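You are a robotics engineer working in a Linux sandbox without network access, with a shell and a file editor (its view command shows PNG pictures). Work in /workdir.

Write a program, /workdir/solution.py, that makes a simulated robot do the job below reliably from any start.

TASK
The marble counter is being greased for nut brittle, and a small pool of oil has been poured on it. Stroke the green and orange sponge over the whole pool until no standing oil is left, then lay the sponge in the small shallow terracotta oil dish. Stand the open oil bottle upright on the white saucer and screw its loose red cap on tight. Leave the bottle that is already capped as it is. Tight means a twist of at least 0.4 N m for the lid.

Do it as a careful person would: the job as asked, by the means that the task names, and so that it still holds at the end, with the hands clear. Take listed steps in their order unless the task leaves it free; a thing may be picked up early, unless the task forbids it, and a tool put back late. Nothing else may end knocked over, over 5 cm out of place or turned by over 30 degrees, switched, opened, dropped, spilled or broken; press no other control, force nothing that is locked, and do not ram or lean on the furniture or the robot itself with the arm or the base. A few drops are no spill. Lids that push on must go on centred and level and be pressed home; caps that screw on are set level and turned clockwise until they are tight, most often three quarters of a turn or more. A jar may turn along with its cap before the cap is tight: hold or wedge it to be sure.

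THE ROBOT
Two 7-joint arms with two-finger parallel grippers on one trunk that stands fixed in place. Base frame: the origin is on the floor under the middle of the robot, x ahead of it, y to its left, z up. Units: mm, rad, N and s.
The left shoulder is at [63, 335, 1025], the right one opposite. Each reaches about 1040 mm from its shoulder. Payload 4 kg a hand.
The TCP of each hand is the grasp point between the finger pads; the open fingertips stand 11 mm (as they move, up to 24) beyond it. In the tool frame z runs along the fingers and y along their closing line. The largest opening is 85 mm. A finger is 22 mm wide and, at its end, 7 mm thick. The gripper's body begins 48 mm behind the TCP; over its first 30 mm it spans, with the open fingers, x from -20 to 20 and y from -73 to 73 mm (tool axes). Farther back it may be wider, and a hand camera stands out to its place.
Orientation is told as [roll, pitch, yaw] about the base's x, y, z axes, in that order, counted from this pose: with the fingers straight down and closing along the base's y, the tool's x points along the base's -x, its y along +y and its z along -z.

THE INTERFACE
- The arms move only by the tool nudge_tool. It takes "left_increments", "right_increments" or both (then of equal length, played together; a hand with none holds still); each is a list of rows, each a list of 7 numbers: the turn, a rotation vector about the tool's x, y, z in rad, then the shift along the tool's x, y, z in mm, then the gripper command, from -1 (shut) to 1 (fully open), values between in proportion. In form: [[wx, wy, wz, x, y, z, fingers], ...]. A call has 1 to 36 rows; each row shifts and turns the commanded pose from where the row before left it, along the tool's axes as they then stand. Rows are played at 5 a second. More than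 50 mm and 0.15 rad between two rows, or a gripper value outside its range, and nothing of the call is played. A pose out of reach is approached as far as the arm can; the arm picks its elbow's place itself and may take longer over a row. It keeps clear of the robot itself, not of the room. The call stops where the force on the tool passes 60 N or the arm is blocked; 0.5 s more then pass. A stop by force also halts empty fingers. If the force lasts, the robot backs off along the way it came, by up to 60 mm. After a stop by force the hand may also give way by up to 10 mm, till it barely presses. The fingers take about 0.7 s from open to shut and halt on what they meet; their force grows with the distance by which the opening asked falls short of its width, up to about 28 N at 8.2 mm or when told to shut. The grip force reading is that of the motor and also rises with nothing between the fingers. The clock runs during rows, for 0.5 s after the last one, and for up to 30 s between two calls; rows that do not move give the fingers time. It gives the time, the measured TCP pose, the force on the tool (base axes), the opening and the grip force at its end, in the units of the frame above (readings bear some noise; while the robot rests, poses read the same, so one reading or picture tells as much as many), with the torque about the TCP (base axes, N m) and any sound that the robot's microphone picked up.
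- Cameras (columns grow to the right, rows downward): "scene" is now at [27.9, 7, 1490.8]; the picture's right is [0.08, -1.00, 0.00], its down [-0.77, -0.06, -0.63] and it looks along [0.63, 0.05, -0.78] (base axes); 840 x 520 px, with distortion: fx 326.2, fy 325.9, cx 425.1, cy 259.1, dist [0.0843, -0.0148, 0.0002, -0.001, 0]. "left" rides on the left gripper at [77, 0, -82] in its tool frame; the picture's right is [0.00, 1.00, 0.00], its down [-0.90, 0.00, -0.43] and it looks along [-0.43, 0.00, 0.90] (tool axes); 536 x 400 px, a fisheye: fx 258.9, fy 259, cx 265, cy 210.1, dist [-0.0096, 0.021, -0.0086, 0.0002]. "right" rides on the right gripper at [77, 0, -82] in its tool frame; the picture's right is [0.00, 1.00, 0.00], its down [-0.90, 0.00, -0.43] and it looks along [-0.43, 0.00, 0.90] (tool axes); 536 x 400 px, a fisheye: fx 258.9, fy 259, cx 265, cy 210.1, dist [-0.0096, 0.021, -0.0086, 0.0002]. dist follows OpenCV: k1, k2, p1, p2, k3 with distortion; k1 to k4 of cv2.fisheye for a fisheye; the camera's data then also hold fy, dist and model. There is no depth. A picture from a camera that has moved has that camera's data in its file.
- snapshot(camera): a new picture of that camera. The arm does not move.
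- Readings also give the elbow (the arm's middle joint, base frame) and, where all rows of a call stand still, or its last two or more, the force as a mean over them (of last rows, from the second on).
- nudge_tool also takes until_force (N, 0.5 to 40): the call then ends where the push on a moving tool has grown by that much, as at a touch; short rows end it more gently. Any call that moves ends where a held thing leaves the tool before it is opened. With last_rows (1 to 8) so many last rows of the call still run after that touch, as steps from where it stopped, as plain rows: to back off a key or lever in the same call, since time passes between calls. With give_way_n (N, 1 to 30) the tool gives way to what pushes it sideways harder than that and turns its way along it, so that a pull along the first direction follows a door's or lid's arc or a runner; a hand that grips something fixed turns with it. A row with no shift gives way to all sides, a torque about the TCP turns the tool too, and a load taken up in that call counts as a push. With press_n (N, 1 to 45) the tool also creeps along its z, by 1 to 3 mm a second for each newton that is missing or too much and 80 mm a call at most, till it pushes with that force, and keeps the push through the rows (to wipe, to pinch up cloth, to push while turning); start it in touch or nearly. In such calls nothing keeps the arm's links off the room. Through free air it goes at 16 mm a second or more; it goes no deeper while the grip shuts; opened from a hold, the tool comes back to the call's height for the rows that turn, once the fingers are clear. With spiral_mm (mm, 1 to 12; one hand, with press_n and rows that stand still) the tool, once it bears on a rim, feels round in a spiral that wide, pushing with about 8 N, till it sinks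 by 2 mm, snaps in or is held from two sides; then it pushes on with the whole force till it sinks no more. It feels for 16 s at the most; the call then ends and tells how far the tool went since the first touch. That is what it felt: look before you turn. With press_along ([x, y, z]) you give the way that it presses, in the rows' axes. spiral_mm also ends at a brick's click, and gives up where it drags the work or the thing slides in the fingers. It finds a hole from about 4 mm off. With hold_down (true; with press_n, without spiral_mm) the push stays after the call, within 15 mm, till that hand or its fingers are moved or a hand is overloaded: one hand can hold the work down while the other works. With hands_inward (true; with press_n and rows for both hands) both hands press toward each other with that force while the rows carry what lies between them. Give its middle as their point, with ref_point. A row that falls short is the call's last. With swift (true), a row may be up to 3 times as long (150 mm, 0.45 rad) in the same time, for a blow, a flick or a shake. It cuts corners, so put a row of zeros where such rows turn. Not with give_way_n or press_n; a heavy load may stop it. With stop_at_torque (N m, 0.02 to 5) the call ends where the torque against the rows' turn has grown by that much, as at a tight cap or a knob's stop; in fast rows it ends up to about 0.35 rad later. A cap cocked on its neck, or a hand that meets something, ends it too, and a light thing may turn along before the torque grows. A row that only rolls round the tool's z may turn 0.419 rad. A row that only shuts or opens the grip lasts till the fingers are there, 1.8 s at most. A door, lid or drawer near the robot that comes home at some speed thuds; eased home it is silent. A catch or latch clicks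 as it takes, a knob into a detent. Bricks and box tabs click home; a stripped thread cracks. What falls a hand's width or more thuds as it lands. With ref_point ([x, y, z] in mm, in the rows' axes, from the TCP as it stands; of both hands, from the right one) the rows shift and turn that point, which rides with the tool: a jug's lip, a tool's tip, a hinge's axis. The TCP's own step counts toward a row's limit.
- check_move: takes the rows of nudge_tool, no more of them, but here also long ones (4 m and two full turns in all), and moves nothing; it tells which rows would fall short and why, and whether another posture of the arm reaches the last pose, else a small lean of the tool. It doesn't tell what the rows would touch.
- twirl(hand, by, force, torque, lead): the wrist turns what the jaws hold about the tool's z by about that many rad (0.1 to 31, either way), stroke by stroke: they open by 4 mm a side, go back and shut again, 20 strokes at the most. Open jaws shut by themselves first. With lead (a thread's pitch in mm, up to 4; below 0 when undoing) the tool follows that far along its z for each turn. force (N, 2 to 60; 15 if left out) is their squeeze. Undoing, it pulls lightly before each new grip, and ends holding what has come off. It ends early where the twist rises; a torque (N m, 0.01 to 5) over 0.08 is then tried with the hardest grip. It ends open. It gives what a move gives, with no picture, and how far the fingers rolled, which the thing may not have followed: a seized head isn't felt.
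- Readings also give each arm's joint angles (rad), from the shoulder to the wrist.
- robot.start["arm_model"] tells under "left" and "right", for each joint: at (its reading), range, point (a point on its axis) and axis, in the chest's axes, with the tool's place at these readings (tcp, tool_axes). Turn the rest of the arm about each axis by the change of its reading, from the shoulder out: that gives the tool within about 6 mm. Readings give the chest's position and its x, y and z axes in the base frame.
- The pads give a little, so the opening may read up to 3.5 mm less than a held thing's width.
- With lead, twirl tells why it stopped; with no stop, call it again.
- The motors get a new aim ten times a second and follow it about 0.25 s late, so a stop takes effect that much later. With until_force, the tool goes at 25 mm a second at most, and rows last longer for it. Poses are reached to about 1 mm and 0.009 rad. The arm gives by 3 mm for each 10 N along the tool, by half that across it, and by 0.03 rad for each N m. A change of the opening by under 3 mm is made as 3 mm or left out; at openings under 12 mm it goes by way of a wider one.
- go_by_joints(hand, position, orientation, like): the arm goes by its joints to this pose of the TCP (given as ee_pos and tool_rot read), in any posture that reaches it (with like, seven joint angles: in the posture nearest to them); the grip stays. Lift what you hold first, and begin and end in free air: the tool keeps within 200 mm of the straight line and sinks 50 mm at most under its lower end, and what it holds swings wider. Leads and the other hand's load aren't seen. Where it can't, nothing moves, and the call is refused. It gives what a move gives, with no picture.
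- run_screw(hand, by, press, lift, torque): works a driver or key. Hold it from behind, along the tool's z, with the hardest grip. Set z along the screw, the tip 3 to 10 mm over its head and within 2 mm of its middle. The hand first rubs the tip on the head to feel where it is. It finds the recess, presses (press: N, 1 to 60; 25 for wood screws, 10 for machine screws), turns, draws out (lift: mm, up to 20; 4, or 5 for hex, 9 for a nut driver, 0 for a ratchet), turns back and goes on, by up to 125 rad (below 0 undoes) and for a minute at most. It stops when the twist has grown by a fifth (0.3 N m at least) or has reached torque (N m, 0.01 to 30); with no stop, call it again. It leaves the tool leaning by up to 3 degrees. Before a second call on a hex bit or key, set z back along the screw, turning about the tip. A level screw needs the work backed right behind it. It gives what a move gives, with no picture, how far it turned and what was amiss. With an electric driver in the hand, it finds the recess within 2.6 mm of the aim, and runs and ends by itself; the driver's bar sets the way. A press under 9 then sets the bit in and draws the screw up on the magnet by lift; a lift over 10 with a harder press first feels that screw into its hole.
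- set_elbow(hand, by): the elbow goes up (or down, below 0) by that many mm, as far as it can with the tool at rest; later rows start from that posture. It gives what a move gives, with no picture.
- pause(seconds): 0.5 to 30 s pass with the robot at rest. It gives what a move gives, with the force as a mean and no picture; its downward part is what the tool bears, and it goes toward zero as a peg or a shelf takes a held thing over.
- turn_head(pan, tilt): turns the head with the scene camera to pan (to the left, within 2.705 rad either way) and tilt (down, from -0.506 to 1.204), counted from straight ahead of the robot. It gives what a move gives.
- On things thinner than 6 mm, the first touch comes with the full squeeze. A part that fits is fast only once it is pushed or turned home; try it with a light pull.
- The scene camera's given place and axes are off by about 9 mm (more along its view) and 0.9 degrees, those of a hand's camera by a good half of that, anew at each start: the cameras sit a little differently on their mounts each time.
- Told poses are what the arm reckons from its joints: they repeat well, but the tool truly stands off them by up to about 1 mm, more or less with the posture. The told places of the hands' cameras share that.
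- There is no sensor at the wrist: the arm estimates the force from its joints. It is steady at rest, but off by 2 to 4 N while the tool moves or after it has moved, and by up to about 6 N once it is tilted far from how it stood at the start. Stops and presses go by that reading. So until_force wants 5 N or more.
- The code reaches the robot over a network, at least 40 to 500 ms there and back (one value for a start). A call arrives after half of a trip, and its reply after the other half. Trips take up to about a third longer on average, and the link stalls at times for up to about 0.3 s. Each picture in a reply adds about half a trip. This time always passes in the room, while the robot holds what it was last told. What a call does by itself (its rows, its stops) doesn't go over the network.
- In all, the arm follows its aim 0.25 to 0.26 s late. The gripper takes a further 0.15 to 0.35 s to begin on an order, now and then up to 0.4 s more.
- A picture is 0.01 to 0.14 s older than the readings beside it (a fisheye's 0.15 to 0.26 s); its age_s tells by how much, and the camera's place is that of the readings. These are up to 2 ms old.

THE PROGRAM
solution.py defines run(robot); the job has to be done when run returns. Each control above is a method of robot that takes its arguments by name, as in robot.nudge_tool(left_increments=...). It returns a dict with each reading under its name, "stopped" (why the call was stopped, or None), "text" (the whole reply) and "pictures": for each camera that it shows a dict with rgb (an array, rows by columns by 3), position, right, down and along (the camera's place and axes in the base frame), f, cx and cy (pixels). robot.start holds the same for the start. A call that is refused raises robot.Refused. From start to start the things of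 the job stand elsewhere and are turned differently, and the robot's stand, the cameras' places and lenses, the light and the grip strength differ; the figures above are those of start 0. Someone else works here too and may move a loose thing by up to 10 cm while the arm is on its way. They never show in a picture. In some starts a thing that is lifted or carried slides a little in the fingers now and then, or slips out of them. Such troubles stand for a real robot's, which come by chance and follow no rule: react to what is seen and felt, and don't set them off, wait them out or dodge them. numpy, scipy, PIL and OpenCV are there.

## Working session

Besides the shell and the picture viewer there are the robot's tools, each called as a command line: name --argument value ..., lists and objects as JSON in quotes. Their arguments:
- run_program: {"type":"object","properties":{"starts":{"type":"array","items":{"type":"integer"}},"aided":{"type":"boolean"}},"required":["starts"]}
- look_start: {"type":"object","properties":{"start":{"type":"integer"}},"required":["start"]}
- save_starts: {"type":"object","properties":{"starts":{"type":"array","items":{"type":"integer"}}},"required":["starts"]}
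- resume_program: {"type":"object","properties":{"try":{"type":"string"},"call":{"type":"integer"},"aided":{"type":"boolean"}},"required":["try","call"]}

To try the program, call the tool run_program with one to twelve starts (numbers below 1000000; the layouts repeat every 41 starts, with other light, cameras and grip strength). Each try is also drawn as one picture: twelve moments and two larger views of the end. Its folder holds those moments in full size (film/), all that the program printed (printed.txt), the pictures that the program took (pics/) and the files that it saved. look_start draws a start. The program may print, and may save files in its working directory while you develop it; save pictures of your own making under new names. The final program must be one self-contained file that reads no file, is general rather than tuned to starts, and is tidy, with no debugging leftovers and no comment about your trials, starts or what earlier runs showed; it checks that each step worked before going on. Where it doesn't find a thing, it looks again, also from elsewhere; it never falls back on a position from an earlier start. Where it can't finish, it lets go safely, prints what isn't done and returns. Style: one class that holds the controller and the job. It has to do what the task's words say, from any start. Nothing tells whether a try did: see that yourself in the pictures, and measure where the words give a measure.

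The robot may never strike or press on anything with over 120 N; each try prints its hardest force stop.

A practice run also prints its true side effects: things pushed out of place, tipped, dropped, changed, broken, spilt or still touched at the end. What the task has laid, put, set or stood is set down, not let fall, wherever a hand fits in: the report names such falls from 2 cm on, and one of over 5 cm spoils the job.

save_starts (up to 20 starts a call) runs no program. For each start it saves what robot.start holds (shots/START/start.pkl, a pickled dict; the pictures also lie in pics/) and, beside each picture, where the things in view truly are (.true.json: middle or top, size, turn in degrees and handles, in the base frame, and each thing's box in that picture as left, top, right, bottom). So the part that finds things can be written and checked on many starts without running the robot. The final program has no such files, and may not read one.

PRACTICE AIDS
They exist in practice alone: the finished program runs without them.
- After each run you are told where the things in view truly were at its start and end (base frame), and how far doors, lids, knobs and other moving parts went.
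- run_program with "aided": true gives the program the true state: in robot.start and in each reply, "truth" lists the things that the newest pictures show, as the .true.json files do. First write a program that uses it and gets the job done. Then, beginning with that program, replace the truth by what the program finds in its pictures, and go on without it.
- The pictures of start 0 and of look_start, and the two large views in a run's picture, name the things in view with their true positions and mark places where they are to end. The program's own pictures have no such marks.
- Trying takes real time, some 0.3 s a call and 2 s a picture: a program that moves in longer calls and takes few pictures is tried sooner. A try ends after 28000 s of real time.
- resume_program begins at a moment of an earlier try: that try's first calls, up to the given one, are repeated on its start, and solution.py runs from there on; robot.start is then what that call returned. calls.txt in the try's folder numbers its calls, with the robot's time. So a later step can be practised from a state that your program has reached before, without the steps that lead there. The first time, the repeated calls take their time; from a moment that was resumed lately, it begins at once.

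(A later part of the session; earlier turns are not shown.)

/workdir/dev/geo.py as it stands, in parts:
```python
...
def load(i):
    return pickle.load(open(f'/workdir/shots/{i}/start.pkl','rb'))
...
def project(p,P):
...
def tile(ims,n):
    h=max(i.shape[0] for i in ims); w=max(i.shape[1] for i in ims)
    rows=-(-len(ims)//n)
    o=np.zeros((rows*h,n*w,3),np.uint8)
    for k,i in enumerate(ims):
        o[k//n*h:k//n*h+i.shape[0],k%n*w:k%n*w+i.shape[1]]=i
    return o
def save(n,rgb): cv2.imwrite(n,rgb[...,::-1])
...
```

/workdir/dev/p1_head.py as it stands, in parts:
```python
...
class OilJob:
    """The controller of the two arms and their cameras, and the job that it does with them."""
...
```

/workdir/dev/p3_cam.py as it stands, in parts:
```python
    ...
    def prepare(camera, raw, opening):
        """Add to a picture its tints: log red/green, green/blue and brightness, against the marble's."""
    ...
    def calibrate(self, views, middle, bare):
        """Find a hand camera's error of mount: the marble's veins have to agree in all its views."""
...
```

```bash
cd /workdir; ls; ls dev runs; cat dev/p1_head.py dev/p2_arm.py
```

```text
dev
pics
runs
shots
solution.py
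start0
dev:
__pycache__
calib.py
calib2.py
col.py
collect.py
geo.py
lib.py
m1.py
p1_head.py
p2_arm.py
p3_cam.py
show.py
tail.sh

runs:
003_start13
004_start0
005_start13
006_start13
007_start13
008_start13
009_start13
010_start13
011_start13
012_start0
012_start1
012_start17
012_start6
012_start8
012_start9
"""Wipe up the pool of oil, lay the sponge in the dish, stand the bottle on the saucer and cap it.

Lengths are in mm and angles in rad. A hand's pose is (x, y, z, heading, lean): the fingers lean
from straight down toward the heading, close along a level line, and the camera is on top.
"""
from itertools import combinations, product

import cv2
import numpy as np
from scipy.ndimage import map_coordinates
from scipy.optimize import least_squares
from scipy.spatial.transform import Rotation

rad = np.radians


class OilJob:
    """The controller of the two arms and their cameras, and the job that it does with them."""

    COUNTER = 930.0
    SPONGE = np.array([90.0, 60.0, 32.0])
    DISH_RADIUS, DISH_HEIGHT = 52.0, 22.0
    SAUCER_RADIUS, SAUCER_HEIGHT, SAUCER_FLOOR = 68.0, 17.0, 5.0
    CAP_RADIUS, CAP_HEIGHT = 16.0, 16.0
    BOTTLE_RADIUS, BOTTLE_HEIGHT = 34.0, 198.0
    RING_RADIUS, RING_HEIGHT = 14.5, 181.0
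    MORTAR_RADIUS, MORTAR_HEIGHT = 62.0, 116.0
    PESTLE_REACH, PESTLE_HEIGHT = 90.0, 189.0

    OPEN = 85.0
    WRIST_TO_TCP = 310.0
    UPPER_ARM, FOREARM = 421.0, 314.0
    SIDE = {"left": 1.0, "right": -1.0}

    def __init__(self, robot):
        self.robot = robot
        self.state = dict(robot.start)
        chest = np.array(robot.start["chest position"])
        self.shoulder = {hand: chest + robot.start["arm_model"][hand]["point"][1] for hand in self.SIDE}
        self.opening = {hand: self.OPEN for hand in self.SIDE}
        self.heading = {hand: -side * np.pi for hand, side in self.SIDE.items()}
        self.held = {hand: None for hand in self.SIDE}
        self.mount = {camera: np.zeros(6) for camera in ("left", "right", "scene")}
        self.at = {}
        self.floor = {"bottle": self.COUNTER, "sponge": self.COUNTER}

    # ------------------------------------------------------------------ arms

    def call(self, name, **arguments):
        """Use one of the robot's controls and keep its readings."""
        reply = getattr(self.robot, name)(**arguments)
        self.state.update(reply)
        return reply

    @staticmethod
    def axes(poses):
        """The tool's axes, as columns, for one pose or many."""
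        heading, lean = poses[..., 3], poses[..., 4]
        c, s, cl, sl = np.cos(heading), np.sin(heading), np.cos(lean), np.sin(lean)
        columns = [(c * cl, s * cl, sl), (s, -c, 0 * c), (c * sl, s * sl, -cl)]
        return np.stack([np.stack(column, -1) for column in columns], -1)

    def tool(self, hand):
        """The measured place and axes of a hand."""
        turn = Rotation.from_euler("xyz", self.state[hand + "_tool_rot"]).as_matrix()
        return np.array(self.state[hand + "_ee_pos"]), turn @ np.diag([-1.0, 1.0, -1.0])

    def pose(self, hand):
        place, axes = self.tool(hand)
        heading = np.arctan2(axes[0, 1], -axes[1, 1])
        heading += 2 * np.pi * np.round((self.heading[hand] - heading) / (2 * np.pi))
        return np.r_[place, heading, np.arctan2(axes[2, 0], -axes[2, 2])]

    def width(self, hand):
        return self.state[hand + "_grip_width"]

    def backed(self, pose, distance):
        """The pose drawn back along its fingers."""
        return pose - np.r_[self.axes(pose)[:, 2] * distance, 0, 0]

    @staticmethod
    def raised(pose, height):
        return pose + [0, 0, height, 0, 0]

    def move(self, hand, *poses, step=35.0, turn=0.13, **options):
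        """Move in straight lines through the poses. Returns why the hand stopped early, or None."""
        place, axes = self.tool(hand)
        last = self.pose(hand)
        fingers = 2 * self.opening[hand] / self.OPEN - 1
        rows, headings = [], []
        for pose in poses:
            change = pose - last
            count = int(max(np.linalg.norm(change[:3]) / step, np.linalg.norm(change[3:]) / turn)) + 1
            for between in np.linspace(last, pose, count + 1)[1:]:
                new_axes = self.axes(between)
                spin = Rotation.from_matrix(axes.T @ new_axes).as_rotvec()
                rows.append([*spin.tolist(), *(axes.T @ (between[:3] - place)).tolist(), fingers])
                headings.append(between[3])
                place, axes = between[:3], new_axes
            last = pose
        for first in range(0, len(rows), 36):
            part = slice(first, first + 36)
            stopped = self.call("nudge_tool", **{hand + "_increments": rows[part]}, **options)["stopped"]
            self.heading[hand] = np.mean(headings[part]) if stopped else headings[part][-1]
            if stopped:
                return stopped
        return None

    def settle(self, hand, pose, tolerance=0.8):
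        """Take out what is left of a move's error."""
        for _ in range(2):
            error = pose - self.pose(hand)
            if np.linalg.norm(error[:3]) < tolerance and np.abs(error[3:]).max() < 0.01:
                return
            self.move(hand, pose, step=10)

    def grip(self, hand, opening):
        """Drive the fingers to an opening and return the width at which they stand."""
        self.opening[hand] = opening
        row = [0, 0, 0, 0, 0, 0, 2 * opening / self.OPEN - 1]
        self.call("nudge_tool", **{hand + "_increments": [row] * 3})
        return self.width(hand)

    # ------------------------------------------------------------------ reach and room

    def reach(self, hand, poses):
        """How far, roughly in mm, the poses lie inside of what the arm reaches with its elbow up."""
        fingers = self.axes(poses)[..., 2]
        line = poses[..., :3] - self.WRIST_TO_TCP * fingers - self.shoulder[hand]
        length = np.linalg.norm(line, axis=-1)
        line = line / length[..., None]
        up = [0, 0, 1] - line * line[..., 2:]
        up /= np.linalg.norm(up, axis=-1, keepdims=True) + 1e-9
        cosine = np.clip((length**2 + self.FOREARM**2 - self.UPPER_ARM**2) / (2 * length * self.FOREARM), -1, 1)
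        forearm = line * cosine[..., None] - up * np.sqrt(1 - cosine**2)[..., None]
        bend = np.arccos(np.clip((forearm * fingers).sum(-1), -1, 1))
        twist = np.abs(poses[..., 3] - np.arctan2(line[..., 1], line[..., 0]))
        return np.min([724 - length, length - 285, 300 * (rad(114) - bend), 300 * (rad(155) - twist)], axis=0)

    def hand_balls(self, opening):
        """Balls (x, y, z, radius) in the tool's axes that together enclose a hand."""
        half, tip = opening / 2, 24 - 13 * (opening / self.OPEN) ** 3
        balls = [(0, 0, -z, 46) for z in (100, 140, 180, 220, 260, 300)]
        balls += [(77, 0, -92, 26), (45, 0, -100, 26)]
        for side in (-1, 1):
            balls += [(x, side * (half + 3), tip - z, 7) for x in (-6, 6) for z in (6, 18)]
            balls += [(0, side * (half + 9), tip - 36, 15), (0, side * (0.5 * half + 32), -42, 19)]
            balls += [(0, side * 53, -66, 22), (0, side * 20, -68, 22), (58, side * 24, -155, 27)]
        return np.array(balls, float)

    def posts(self, ignore=()):
        """Upright cylinders (x, y, radius, top) that together enclose the things on the counter."""
        bottle = [(self.BOTTLE_RADIUS, 132), (26, 149), (16, self.BOTTLE_HEIGHT + 4)]
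        shapes = {
            "bottle": bottle,
            "capped bottle": bottle,
            "mortar": [(self.MORTAR_RADIUS + 3, self.MORTAR_HEIGHT + 3)],
            "pestle": [(20, self.PESTLE_HEIGHT + 16)],
            "dish": [(self.DISH_RADIUS, self.DISH_HEIGHT)],
            "saucer": [(self.SAUCER_RADIUS, self.SAUCER_HEIGHT)],
            "cap": [(self.CAP_RADIUS, self.CAP_HEIGHT)],
        }
        present = [name for name in self.at if name not in ignore and name not in self.held.values()]
        posts = [(*self.at[name][:2], radius, self.floor.get(name, self.COUNTER) + height)
                 for name in present for radius, height in shapes.get(name, [])]
        if "pestle" in present:
            middle = 0.65 * self.at["pestle"] + 0.35 * self.at["mortar"]
            posts.append((*middle, 20, self.COUNTER + self.PESTLE_HEIGHT - 12))
        if "sponge" in present:
            x, y, yaw = self.at["sponge"]
            posts += [(x + end * np.cos(yaw), y + end * np.sin(yaw), 37, self.floor["sponge"] + self.SPONGE[2])
                      for end in (-20, 20)]
        return np.array(posts + [(0, 0, 0, 0)])

    def load_posts(self, hand):
        """Upright cylinders (radius, top, bottom), counted from the TCP, around what a hand holds."""
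        return {
            "bottle": [(self.BOTTLE_RADIUS, -46, -180), (26, -29, -46)],
            "sponge": [(54, 0, -35)],
            "cap": [(self.CAP_RADIUS + 2, -8, -27)],
        }.get(self.held[hand], [])

    def room(self, hand, poses, ignore=(), opening=None):
        """The gap between a hand at these poses, with its load, and all that stands around."""
        posts = self.posts(ignore)
        balls = self.hand_balls(self.opening[hand] if opening is None else opening)
        centres = poses[..., None, :3] + np.einsum("...ij,bj->...bi", self.axes(poses), balls[:, :3])
        aside = np.linalg.norm(centres[..., None, :2] - posts[:, :2], axis=-1) - posts[:, 2]
        above = centres[..., None, 2] - posts[:, 3]
        gaps = (np.hypot(aside.clip(0), above.clip(0)) + np.maximum(aside, above).clip(None, 0)).min(-1)
        wall, hob, hob_top = self.bounds()
        gaps = np.minimum(gaps, wall - centres[..., 0])
        gaps = np.minimum(gaps, np.maximum(hob - centres[..., 1], centres[..., 2] - hob_top))
        gap = (gaps - balls[:, 3]).min(-1)
        for radius, top, bottom in self.load_posts(hand):
            aside = np.linalg.norm(poses[..., None, :2] - posts[:, :2], axis=-1) - posts[:, 2] - radius
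            gap = np.minimum(gap, np.maximum(aside, poses[..., 2:3] + bottom - posts[:, 3]).min(-1))
            gap = np.minimum(gap, np.maximum(hob - poses[..., 1] - radius, poses[..., 2] + bottom - hob_top))
            gap = np.minimum(gap, wall - poses[..., 0] - radius)
        return gap

    def bounds(self):
        """The wall's x and the hob's y and top. Beyond the things seen, nothing is taken to be free."""
        posts = self.posts()
        wall = max([(posts[:, 0] + posts[:, 2]).max() + 12] + [place[0] + 46 for place in self.at.values()])
        hob = max(place[1] for place in self.at.values()) + 70
        return wall, hob, self.COUNTER + 50
```

```bash
cd /workdir; cat dev/p3_cam.py dev/collect.py; cat dev/geo.py
```

```text
    # ------------------------------------------------------------------ cameras

    def picture(self, camera):
        """A new picture, once the arms are still."""
        self.call("pause", seconds=0.5)
        raw = self.call("snapshot", camera=camera)["pictures"][camera]
        return self.prepare(camera, raw, self.state.get(camera + "_grip_width"))

    @staticmethod
    def prepare(camera, raw, opening):
        """Add to a picture its tints: log red/green, green/blue and brightness, against the marble's."""
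        log = np.log(cv2.GaussianBlur(raw["rgb"].astype(np.float32), (0, 0), 0.6) + 6)
        tint = np.dstack([log[..., 0] - log[..., 1], log[..., 1] - log[..., 2], log[..., 1]])
        rows, columns = np.indices(tint.shape[:2])
        across, down = np.abs(columns - raw["cx"]), rows - raw["cy"]
        clear = np.ones(tint.shape[:2], bool)
        if camera != "scene":
            fingers = (down > 22) & (across > 1.1 * opening - 16) | (down > 150)
            clear = ~fingers & (np.hypot(across, down) < 262)
        samples = tint[clear & (tint[..., 2] > np.median(tint[clear][:, 2]) - 0.3)][::7]
        white = np.array([0.02, 0.04, 0.0])
        for spread in (0.12, 0.06, 0.05):
            white = np.median(samples[np.abs(samples - white)[:, :2].max(1) < spread], axis=0)
        return dict(raw, camera=camera, tint=tint - white, clear=clear)

    def eye(self, view, mount=None):
        """The place and axes of the camera that took a picture, with its mount's error taken out."""
        mount = self.mount[view["camera"]] if mount is None else mount
        axes = np.array([view["right"], view["down"], view["along"]]).T
        return view["position"] + axes @ mount[:3], axes @ Rotation.from_rotvec(mount[3:] / 200).as_matrix()

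    def project(self, view, points, mount=None):
        """The pixels (column, row) at which points show."""
        place, axes = self.eye(view, mount)
        x, y, z = np.moveaxis((np.asarray(points, float) - place) @ axes, -1, 0)
        k = view["dist"]
        if view["model"] == "fisheye":
            aside = np.hypot(x, y) + 1e-9
            angle = np.arctan2(aside, z)
            scale = angle * np.polyval([*k[::-1], 1], np.minimum(angle, 1.3) ** 2) / aside
            x, y = x * scale, y * scale
        else:
            x, y = x / np.maximum(z, 1), y / np.maximum(z, 1)
            square = np.minimum(x * x + y * y, 3)
            scale = np.polyval([k[4], k[1], k[0], 1], square) + 2 * (k[2] * y + k[3] * x)
            x, y = x * scale + k[3] * square, y * scale + k[2] * square
        return np.stack([view["f"] * x + view["cx"], view["fy"] * y + view["cy"]], -1)

    def rays(self, view, pixels, mount=None):
        """The place of a hand's camera and the directions in which it sees these pixels."""
        place, axes = self.eye(view, mount)
        flat = (np.asarray(pixels, float) - [view["cx"], view["cy"]]) / [view["f"], view["fy"]]
        angle = bent = np.linalg.norm(flat, axis=-1, keepdims=True) + 1e-9
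        for _ in range(4):
            angle = bent / np.polyval([*view["dist"][::-1], 1], angle**2)
        return place, np.concatenate([flat * np.sin(angle) / bent, np.cos(angle)], -1) @ axes.T

    def sample(self, view, points):
        """The tints at which points show, and whether they are in the picture and clear of the fingers."""
        pixels = self.project(view, points)
        where = [pixels[..., 1], pixels[..., 0]]
        tint = np.stack([map_coordinates(view["tint"][..., k], where, order=1) for k in range(3)], -1)
        return tint.astype(np.float32), map_coordinates(view["clear"], where, order=0)

    @staticmethod
    def grid(middle, half, step):
        """The x and y of a square patch of the counter, as an array of rows, columns and 2."""
        line = np.arange(-half, half + step / 2, step)
        return np.stack(np.meshgrid(middle[0] + line, middle[1] + line, indexing="ij"), -1)

    def layer(self, view, grid, z):
        """The picture as if all in it lay in the level plane at z, seen from straight above."""
        return self.sample(view, np.dstack([grid, np.full(grid.shape[:2], z)]))

    @staticmethod
    def colour(tint, name):
        """Where tints are of a named colour."""
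        rg, gb, light = np.moveaxis(tint, -1, 0)
        tests = {
            "marble": lambda: (np.abs(rg) < 0.11) & (np.abs(gb) < 0.11) & (light > -0.8),
            "oil film": lambda: (np.abs(rg) < 0.09) & (gb > 0.11) & (gb < 0.4) & (light > -0.6),
            "deep oil": lambda: (rg > -0.05) & (rg < 0.35) & (gb > 0.6),
            "green": lambda: (rg < -0.27) & (gb > 0.18),
            "orange": lambda: (rg > 0.2) & (rg < 0.62) & (gb > 0.3) & (gb > 0.9 * rg) & (light > -0.9),
            "terracotta": lambda: (rg > 0.33) & (rg < 0.8) & (gb > 0.12) & (gb < 0.9 * rg),
            "red": lambda: (rg > 0.62) & (gb < 0.38 * rg),
            "brown": lambda: (rg > 0.14) & (rg < 0.5) & (gb > 0.16) & (light < -0.45),
            "dark": lambda: (np.abs(rg) < 0.2) & (gb > 0.05) & (light < -0.85),
            "glass": lambda: (rg > -0.2) & (rg < 0.2) & (gb > 0.12) & (light < -0.3),
        }
        return tests[name]()

    def calibrate(self, views, middle, bare):
        """Find a hand camera's error of mount: the marble's veins have to agree in all its views."""
        camera, grid, half = views[0]["camera"], self.grid(middle, 190, 1.0), 12
        for search in (22, 4):
            veins = [self.veins(view, grid, bare(grid)) for view in views]
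            pairs = []
            for a, b in combinations(range(len(views)), 2):
                shared = cv2.erode((veins[a][1] & veins[b][1]).astype(np.uint8), np.ones((2 * half + 1,) * 2))
                edge = half + search + 1
                shared[:edge] = shared[-edge:] = shared[:, :edge] = shared[:, -edge:] = 0
                corners = cv2.goodFeaturesToTrack(veins[a][0], 50, 0.001, 10, mask=shared, blockSize=15)
                found = [(grid[i, j], self.match(veins[a][0], veins[b][0], i, j, half, search))
                         for j, i in ([] if corners is None else corners[:, 0].astype(int))]
                points = np.array([[*xy, self.COUNTER, *(xy + shift), self.COUNTER]
                                   for xy, shift in found if shift is not None]).reshape(-1, 6)
                pairs.append((views[a], self.project(views[a], points[:, :3]),
                              views[b], self.project(views[b], points[:, 3:])))

            def misfit(mount):
                errors = [0.15 * mount]
                for first, first_pixels, second, second_pixels in pairs:
                    place, rays = self.rays(first, first_pixels, mount)
                    points = place + rays * (self.COUNTER - place[2]) / rays[:, 2:]
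                    errors.append((self.project(second, points, mount) - second_pixels).ravel())
                return np.concatenate(errors)

            for scale in (3.0, 0.7):
                self.mount[camera] = least_squares(misfit, self.mount[camera], loss="cauchy", f_scale=scale).x
        errors = np.abs(misfit(self.mount[camera]))
        return (errors < 1).sum() > 120 and np.median(errors) < 0.7

    def veins(self, view, grid, bare):
        """The fine pattern of the bare counter in a picture, and where it shows."""
        tint, seen = self.layer(view, grid, self.COUNTER)
        seen = seen & bare & (self.colour(tint, "marble") | self.colour(tint, "oil film"))
        light, weight = tint[..., 2] + tint[..., 2].mean() - tint[..., 1], seen.astype(np.float32)
        around = cv2.GaussianBlur(light * weight, (0, 0), 6) / (cv2.GaussianBlur(weight, (0, 0), 6) + 1e-6)
        return np.clip(cv2.GaussianBlur(light, (0, 0), 1) - around, -0.08, 0.08) * weight, seen

    @staticmethod
    def match(first, second, i, j, half, search):
        """How far the patch about a cell of the first pattern is shifted in the second, or None."""
        wide = half + search
        fit = cv2.matchTemplate(second[i - wide:i + wide + 1, j - wide:j + wide + 1],
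                                first[i - half:i + half + 1, j - half:j + half + 1], cv2.TM_CCOEFF_NORMED)
        k, m = np.unravel_index(fit.argmax(), fit.shape)
        if fit[k, m] < 0.7 or min(k, m) == 0 or max(k, m) == 2 * search:
            return None
        fine = [(c - a) / (2 * (2 * b - a - c) + 1e-9) for a, b, c in (fit[k - 1:k + 2, m], fit[k, m - 1:m + 2])]
        return np.array([k, m]) - search + fine

    def look_pose(self, target, distance, heading, lean):
        pose = np.array([0, 0, 0, heading, lean], float)
        axes = self.axes(pose)
        pose[:3] = target - axes @ (np.array([77, 0, -82]) + distance * np.array([-0.35, 0, 0.937]))
        return pose

    def run(self):
        import pickle
        out = {}
        T = {t['name']: t for t in self.robot.start['truth']}
        P = np.array(T['hob front left knob']['centre'])[:2] + [-49, -148]
        park = {h: np.array([330, s * 400, 1240, -s * rad(50), rad(20)]) for h, s in self.SIDE.items()}
        def snap(tag, c):
            v = self.picture(c); out[tag] = ({k: v[k] for k in v if k not in ('tint', 'clear', 'camera')}, c, self.state.get(c + '_grip_width'))
            for t in self.state['truth']:
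                T[t['name'] if t['name'] != 'lid' else ('lid' if t['centre'][2] < 1000 else 'vlid')] = t
        for h in park: self.move(h, park[h], step=45, turn=0.14)
        self.call('turn_head', pan=0.0, tilt=0.75); snap('scene', 'scene')
        for h, s in self.SIDE.items():
            self.move(h, np.array([P[0] + 190, P[1] - 40 + s * 140, 1230, -s * rad(20), rad(55)]), step=45); snap(h + 'far', h)
            c = np.r_[P + [45, -15], 930]
            for k, (d, az, t) in enumerate([(330, 15, 32), (260, 75, 0), (260, -45, 0), (200, 15, 10)]):
                pose = self.look_pose(c, d, -s * rad(az), rad(t)); st = self.move(h, pose, step=45); snap(f'{h}{k}', h)
                print(h, k, pose.round(2), (self.pose(h) - pose).round(3), self.reach(h, pose).round(), self.state[h + '_joint angles'], st)
            self.move(h, self.raised(pose, 120), park[h], step=45)
        out['truth'] = T; out['P'] = P; out['start'] = {k: v for k, v in self.robot.start.items() if k != 'pictures'}
        pickle.dump(out, open('data.pkl', 'wb'))
        print(' ' * 3000)


def run(robot):
    OilJob(robot).run()
import pickle, json, numpy as np, cv2
def load(i):
    return pickle.load(open(f'/workdir/shots/{i}/start.pkl','rb'))
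def truth(i):
    T={}
    for c in ['scene','left','right']:
        for t in json.load(open(f'/workdir/shots/{i}/pics/000_{c}.true.json'))['things']:
            T.setdefault(t['name'],t)
    return T
def project(p,P):
    P=np.asarray(P,float); R=np.array([p['right'],p['down'],p['along']],float)
    c=(P-np.array(p['position']))@R.T
    d=p['dist']
    if p['model']=='fisheye':
        r=np.hypot(c[...,0],c[...,1])+1e-9; th=np.arctan2(r,c[...,2])
        td=th*(1+d[0]*th**2+d[1]*th**4+d[2]*th**6+d[3]*th**8)
        x=c[...,0]/r*td; y=c[...,1]/r*td
    else:
        a=c[...,0]/c[...,2]; b=c[...,1]/c[...,2]; r2=a*a+b*b
        k=1+d[0]*r2+d[1]*r2**2+d[4]*r2**3
        x=a*k+2*d[2]*a*b+d[3]*(r2+2*a*a); y=b*k+d[2]*(r2+2*b*b)+2*d[3]*a*b
    return np.stack([p['f']*x+p['cx'],p['fy']*y+p['cy']],-1)
def tile(ims,n):
    h=max(i.shape[0] for i in ims); w=max(i.shape[1] for i in ims)
    rows=-(-len(ims)//n)
    o=np.zeros((rows*h,n*w,3),np.uint8)
    for k,i in enumerate(ims):
        o[k//n*h:k//n*h+i.shape[0],k%n*w:k%n*w+i.shape[1]]=i
    return o
def save(n,rgb): cv2.imwrite(n,rgb[...,::-1])
import glob
def pic(f):
    p=json.load(open(f[:-4]+'.json')); p['rgb']=cv2.imread(f)[...,::-1].copy(); p['file']=f
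    for k in('position','right','down','along','dist'): p[k]=np.array(p[k],float)
    return p
def rundir(r): return glob.glob(f'/workdir/runs/{int(r):03d}_*')[0]
def pics(r,pat='*'): return [pic(f) for f in sorted(glob.glob(f'{rundir(r)}/pics/{pat}.png'))]
def sheet(ps,n=3,out='/tmp/a.png',k=1):
    ims=[]
    for p in ps:
        im=p['rgb'].copy()
        if k!=1: im=cv2.resize(im,None,fx=k,fy=k,interpolation=cv2.INTER_AREA if k<1 else cv2.INTER_CUBIC)
        cv2.putText(im,p['file'].split('/')[-1][:-4],(5,18),0,0.6,(255,255,0),1); ims.append(im)
    save(out,tile(ims,n))
def last(): return int(sorted(glob.glob('/workdir/runs/*'))[-1].split('/')[-1][:3])
def overview(r=None,n=5,k=0.65,sel=slice(None)):
    ps=[p for p in pics(r or last()) if '000' not in p['file']]
    for p in ps:
        if 'scene' in p['file']: p['rgb']=cv2.resize(p['rgb'][60:360,230:632],(536,400))
    sheet(ps[sel],n=n,k=k)
```

```bash
cd /workdir; cat runs/012_start0/printed.txt | head -30; ls runs/012_start0 runs/012_start0/pics; cat > /tmp/v.py <<'E'
import sys; sys.path.insert(0,'/workdir/dev')
from geo import *
d=pickle.load(open('/workdir/runs/012_start9/data.pkl','rb'))
ims=[d[k][0]['rgb'] for k in ['leftfar','left0','left1','left2','left3','rightfar','right0','right1','right2','right3']]
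save('/tmp/a.png',tile([ims[0],ims[5],ims[1],ims[6],ims[2],ims[7],ims[3],ims[8],ims[4]],3))
save('/tmp/b.png',cv2.resize(d['scene'][0]['rgb'],None,fx=1.6,fy=1.6))
for k,t in d['truth'].items(): print(k,{a:b for a,b in t.items() if a not in('name','box')})
E
python3 /tmp/v.py
```

```text
left 0 [ 4.01240e+02  1.19710e+02  1.14309e+03 -2.60000e-01  5.60000e-01] [ 0.563  0.188 -0.187  0.    -0.004] 170.0 [0.375, -0.15, -0.297, 1.824, 0.215, 0.96, -0.497] None
left 1 [ 489.62   83.48 1091.62   -1.31    0.  ] [0.077 0.123 0.18  0.005 0.007] 102.0 [0.445, 0.447, -0.119, 1.138, 0.045, 1.555, 0.749] None
left 2 [4.95900e+02 1.06900e+02 1.09162e+03 7.90000e-01 0.00000e+00] [ 0.001  0.201 -0.02  -0.002  0.009] 106.0 [0.649, 0.433, 0.295, 1.168, -0.112, 1.559, -1.162] None
left 3 [ 4.61660e+02  1.03520e+02  1.03258e+03 -2.60000e-01  1.70000e-01] [-0.062 -0.721  0.117  0.002  0.   ] 209.0 [0.6, 0.262, 0.077, 1.613, 0.026, 1.1, -0.278] None
right 0 [4.01240e+02 7.42900e+01 1.14309e+03 2.60000e-01 5.60000e-01] [0.363 0.212 0.113 0.001 0.   ] 165.0 [1.077, 0.223, -0.03, 1.44, 0.463, 1.127, -0.969] None
right 1 [ 489.62  110.52 1091.62    1.31    0.  ] [-0.423  0.477  0.48  -0.     0.002] 1.0 [0.757, 0.864, -0.204, 0.386, 0.161, 1.899, 0.471] None
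right 2 [ 4.95900e+02  8.71000e+01  1.09162e+03 -7.90000e-01  0.00000e+00] [-0.099 -0.401 -0.32   0.004 -0.004] 11.0 [0.782, 0.785, 0.084, 0.534, -0.065, 1.824, -1.52] None
right 3 [4.61660e+02 9.04800e+01 1.03258e+03 2.60000e-01 1.70000e-01] [ 0.138  0.321  0.417 -0.004 -0.002] 101.0 [0.815, 0.572, -0.087, 1.133, 0.157, 1.304, -0.658] None
                                                                                                                                                                                                                                                                                                                                                                                                                                                                                                                                                                                                                                                                                                                                                                                                                                                                                                                                                                                                                                                                                                                                                                                                                                                                                                                                                                                                                                                                                                                                                                                                                                                                                                                                                                                                                                                                                                                                                                                                                                                                                                                                         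                                                                                                                                                                                                                                                                                                                                                                                                                                                                                                                                                                                                                                                                                                                                                                                                                                                                                                                                                                               
runs/012_start0:
calls.txt
data.pkl
film
film.png
pics
printed.txt
solution.py

runs/012_start0/pics:
000_left.json
000_left.png
000_right.json
000_right.png
000_scene.json
000_scene.png
006_scene.json
006_scene.png
009_left.json
009_left.png
013_left.json
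013_left.png
017_left.json
017_left.png
021_left.json
021_left.png
024_left.json
024_left.png
029_right.json
029_right.png
033_right.json
033_right.png
037_right.json
037_right.png
041_right.json
041_right.png
044_right.json
044_right.png
polishing pad {'centre': [542.0, -124.0, 946.0], 'corners': [[596.0, -120.0, 959.0], [559.0, -73.0, 933.0], [488.0, -128.0, 933.0], [525.0, -175.0, 947.0]], 'top_z': 962.0}
board oil dish {'centre': [624.0, 55.0, 941.0], 'size': [104.0, 104.0, 22.0], 'yaw': 130.0, 'tilt': 0, 'foot_top_z': [930.0, 952.0]}
oil bottle {'centre': [912.0, 132.0, 1029.0], 'size': [68.0, 68.0, 198.0], 'yaw': 146.0, 'tilt': 0, 'foot_top_z': [930.0, 1128.0]}
saucer {'centre': [372.0, -108.0, 938.0], 'size': [136.0, 136.0, 17.0], 'yaw': -87.0, 'tilt': 0, 'foot_top_z': [930.0, 947.0]}
hob front left knob {'centre': [440.0, 210.0, 950.0], 'handles': [[440.0, 210.0, 953.0]], 'moves': 'turns', 'axis': [0.0, 0.0, -1.0], 'pivot': [440.0, 210.0, 936.0], 'now': 0.0, 'shut_open': [0.0, 160.0]}
hob back left knob {'centre': [560.0, 210.0, 950.0], 'handles': [[560.0, 210.0, 953.0]], 'moves': 'turns', 'axis': [0.0, 0.0, -1.0], 'pivot': [560.0, 210.0, 936.0], 'now': 0.0, 'shut_open': [0.0, 160.0]}
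curtain ring {'centre': [282.0, 498.0, 870.0], 'moves': 'slides', 'axis': [0.0, -1.0, 0.0], 'now': 0.0, 'shut_open': [0.0, 401.0]}
lid {'centre': [670.0, -100.0, 938.0], 'size': [32.0, 32.0, 16.0], 'yaw': -90.0, 'tilt': 0, 'foot_top_z': [930.0, 946.0]}
hob back right knob {'centre': [680.0, 210.0, 950.0], 'handles': [[680.0, 210.0, 953.0]], 'moves': 'turns', 'axis': [0.0, 0.0, -1.0], 'pivot': [680.0, 210.0, 936.0], 'now': 0.0, 'shut_open': [0.0, 160.0]}
vlid {'centre': [787.0, 86.0, 1123.0], 'size': [32.0, 32.0, 16.0], 'yaw': -80.0, 'tilt': 0, 'foot_top_z': [1115.0, 1131.0]}
vinegar bottle {'centre': [787.0, 86.0, 1029.0], 'size': [68.0, 68.0, 198.0], 'yaw': -80.0, 'tilt': 0, 'foot_top_z': [930.0, 1128.0]}
hob front right knob {'centre': [800.0, 210.0, 950.0], 'handles': [[800.0, 210.0, 953.0]], 'moves': 'turns', 'axis': [0.0, 0.0, -1.0], 'pivot': [800.0, 210.0, 936.0], 'now': 0.0, 'shut_open': [0.0, 160.0]}
pestle {'centre': [884.0, -102.0, 1046.0], 'size': [38.0, 38.0, 195.0], 'yaw': -78.0, 'tilt': 33, 'foot_top_z': [954.0, 1138.0]}
stone mortar {'centre': [875.0, -65.0, 988.0], 'size': [128.0, 122.0, 116.0], 'yaw': -90.0, 'tilt': 0, 'foot_top_z': [930.0, 1046.0]}
strip light switch {'centre': [973.0, -225.0, 1298.0], 'handles': [[969.0, -225.0, 1299.0]], 'moves': 'turns', 'axis': [0.0, -1.0, 0.0], 'pivot': [975.0, -225.0, 1298.0], 'now': -10.0, 'shut_open': [-10.0, 10.0]}
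oven isolator switch {'centre': [973.0, -265.0, 1298.0], 'handles': [[969.0, -265.0, 1297.0]], 'moves': 'turns', 'axis': [0.0, -1.0, 0.0], 'pivot': [975.0, -265.0, 1298.0], 'now': 10.0, 'shut_open': [-10.0, 10.0]}
```

View /tmp/a.png

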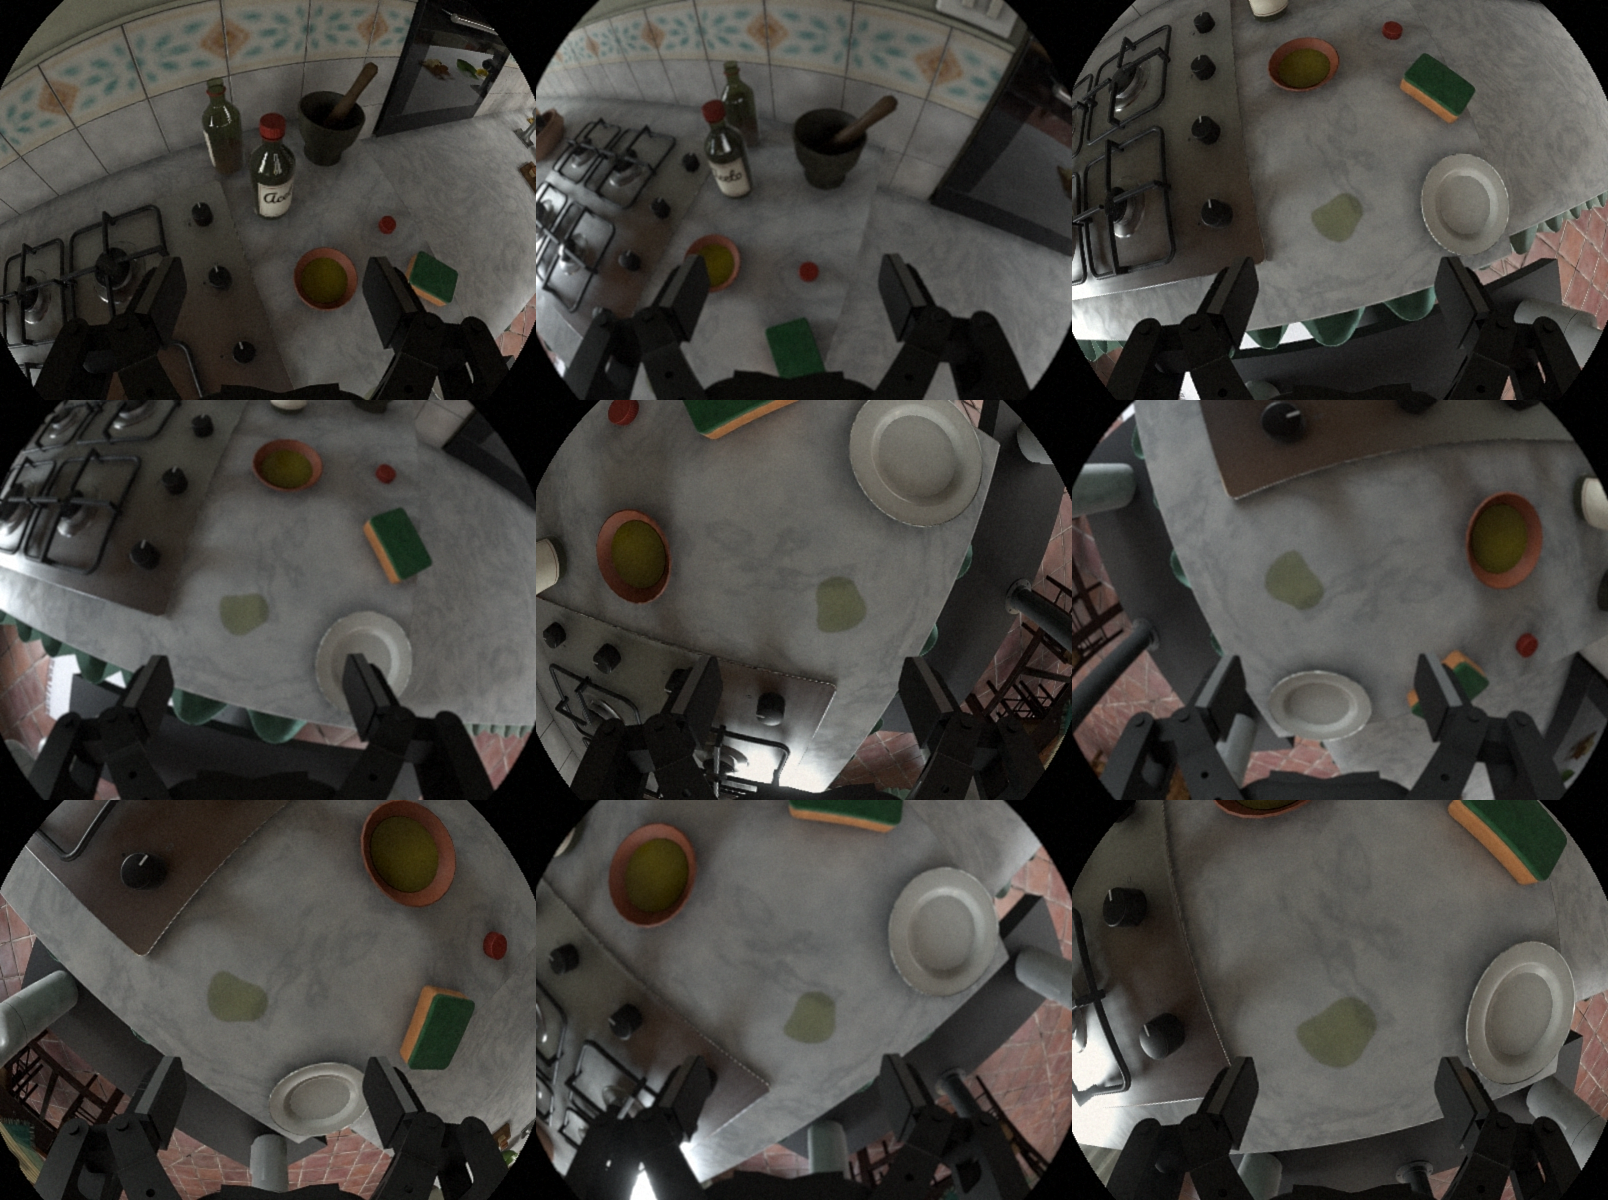

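View /tmp/b.png

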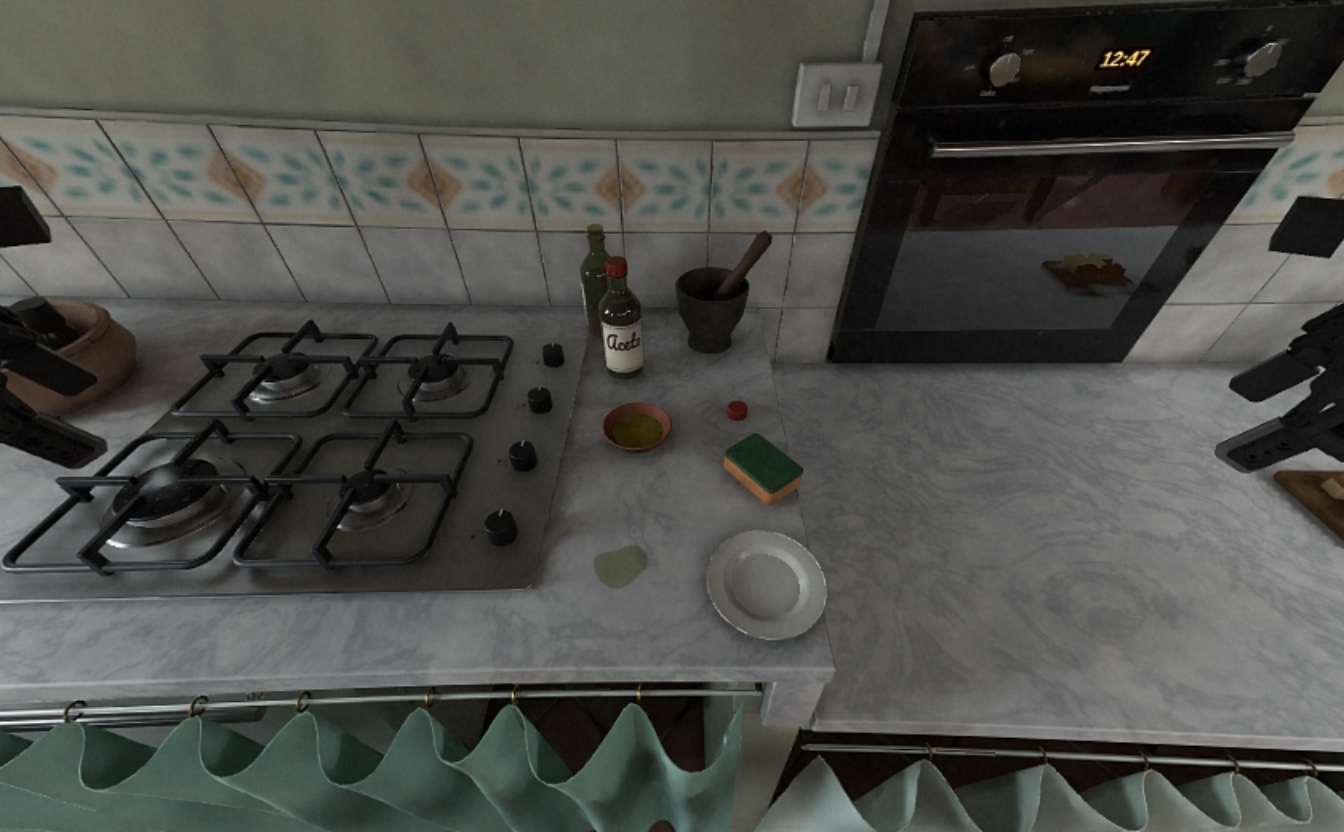

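```bash
cd /workdir/dev; cat > off.py <<'E'
import sys, glob, pickle, numpy as np, cv2, types, time
sys.path.insert(0,'/workdir/dev')
from geo import tile, save
np.set_printoptions(precision=1, suppress=True, linewidth=200)
def build(parts=('p1_head','p2_arm','p3_cam','p4_find')):
    src=''.join(open(f'/workdir/dev/{p}.py').read() for p in parts)
    open('/tmp/built.py','w').write(src)
    m=types.ModuleType('m'); exec(compile(src,'/tmp/built.py','exec'),m.__dict__); return m
class R: pass
def sets(m,pat='*'):
    for f in sorted(glob.glob(f'/workdir/runs/{pat}/data.pkl')):
        d=pickle.load(open(f,'rb')); r=R(); r.start=d['start']; j=m.OilJob(r)
        V={k:j.prepare(v[1],v[0],v[2]) for k,v in d.items() if isinstance(v,tuple)}
        yield f.split('/')[-2],j,V,d
E
cat > /tmp/t.py <<'E'
import sys; sys.path.insert(0,'/workdir/dev')
from off import *
m=build(('p1_head','p2_arm','p3_cam'))
ims=[]
for n,j,V,d in sets(m):
    T=d['truth']; P=d['P']
    S=np.array(T['saucer']['centre'])[:2]
    bare=lambda g:(np.linalg.norm(g-S,axis=-1)>90)&(g[...,1]<P[1]+85)&(g[...,0]>P[0]-90)&(g[...,1]>P[1]-205)
    for h in('left','right'):
        t=time.time();ok=j.calibrate([V[f'{h}{k}'] for k in range(4)],P+[45,-15],bare); print(n,h,ok,j.mount[h],round(time.time()-t,1))
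    for k in('leftfar','rightfar','scene'):
        for b in('oil bottle','vinegar bottle'):
            c=np.r_[T[b]['centre'][:2],1111]
            u=j.project(V[k],c); 
            im=cv2.getRectSubPix(V[k]['rgb'],(40,40),tuple(u.astype(float)))
            im=cv2.resize((255*(im/255.)**0.7).astype(np.uint8),None,fx=6,fy=6,interpolation=cv2.INTER_NEAREST); cv2.circle(im,(120,120),2,(0,255,255),-1); ims.append(im)
save('/tmp/a.png',tile(ims,6))
E
python3 /tmp/t.py
```

```text
012_start0 left True [ 0.6  0.6  3.5 -0.2 -1.7 -2.3] 0.6
012_start0 right True [ 1.  -2.9 -2.   1.4  1.2 -4.8] 0.6
012_start1 left True [-5.7  4.1  8.1  1.   1.9 -0.1] 0.5
012_start1 right True [  1.1  -4.  -14.2  -0.8   0.1   0.1] 0.6
012_start17 left True [-1.4  0.6  2.7  0.6 -0.7  0.1] 0.5
012_start17 right True [ -1.5  -3.5 -18.5  -1.6   1.9  -2.2] 0.5
012_start6 left True [-1.9  3.1 -5.2  0.5  1.2 -0.9] 0.5
012_start6 right True [-3.  -0.5 10.3 -1.8  0.1 -2.5] 0.5
012_start8 left True [ 1.1  1.8  4.5 -1.2 -2.1 -1.9] 0.5
012_start8 right True [ 0.2  1.8 -3.5 -3.1  1.6 -1.3] 0.5
012_start9 left True [-3.3 -0.   2.7 -1.7 -2.1 -1.3] 0.5
012_start9 right True [ 4.   0.  -2.5 -0.4  0.4  4.1] 0.5
```

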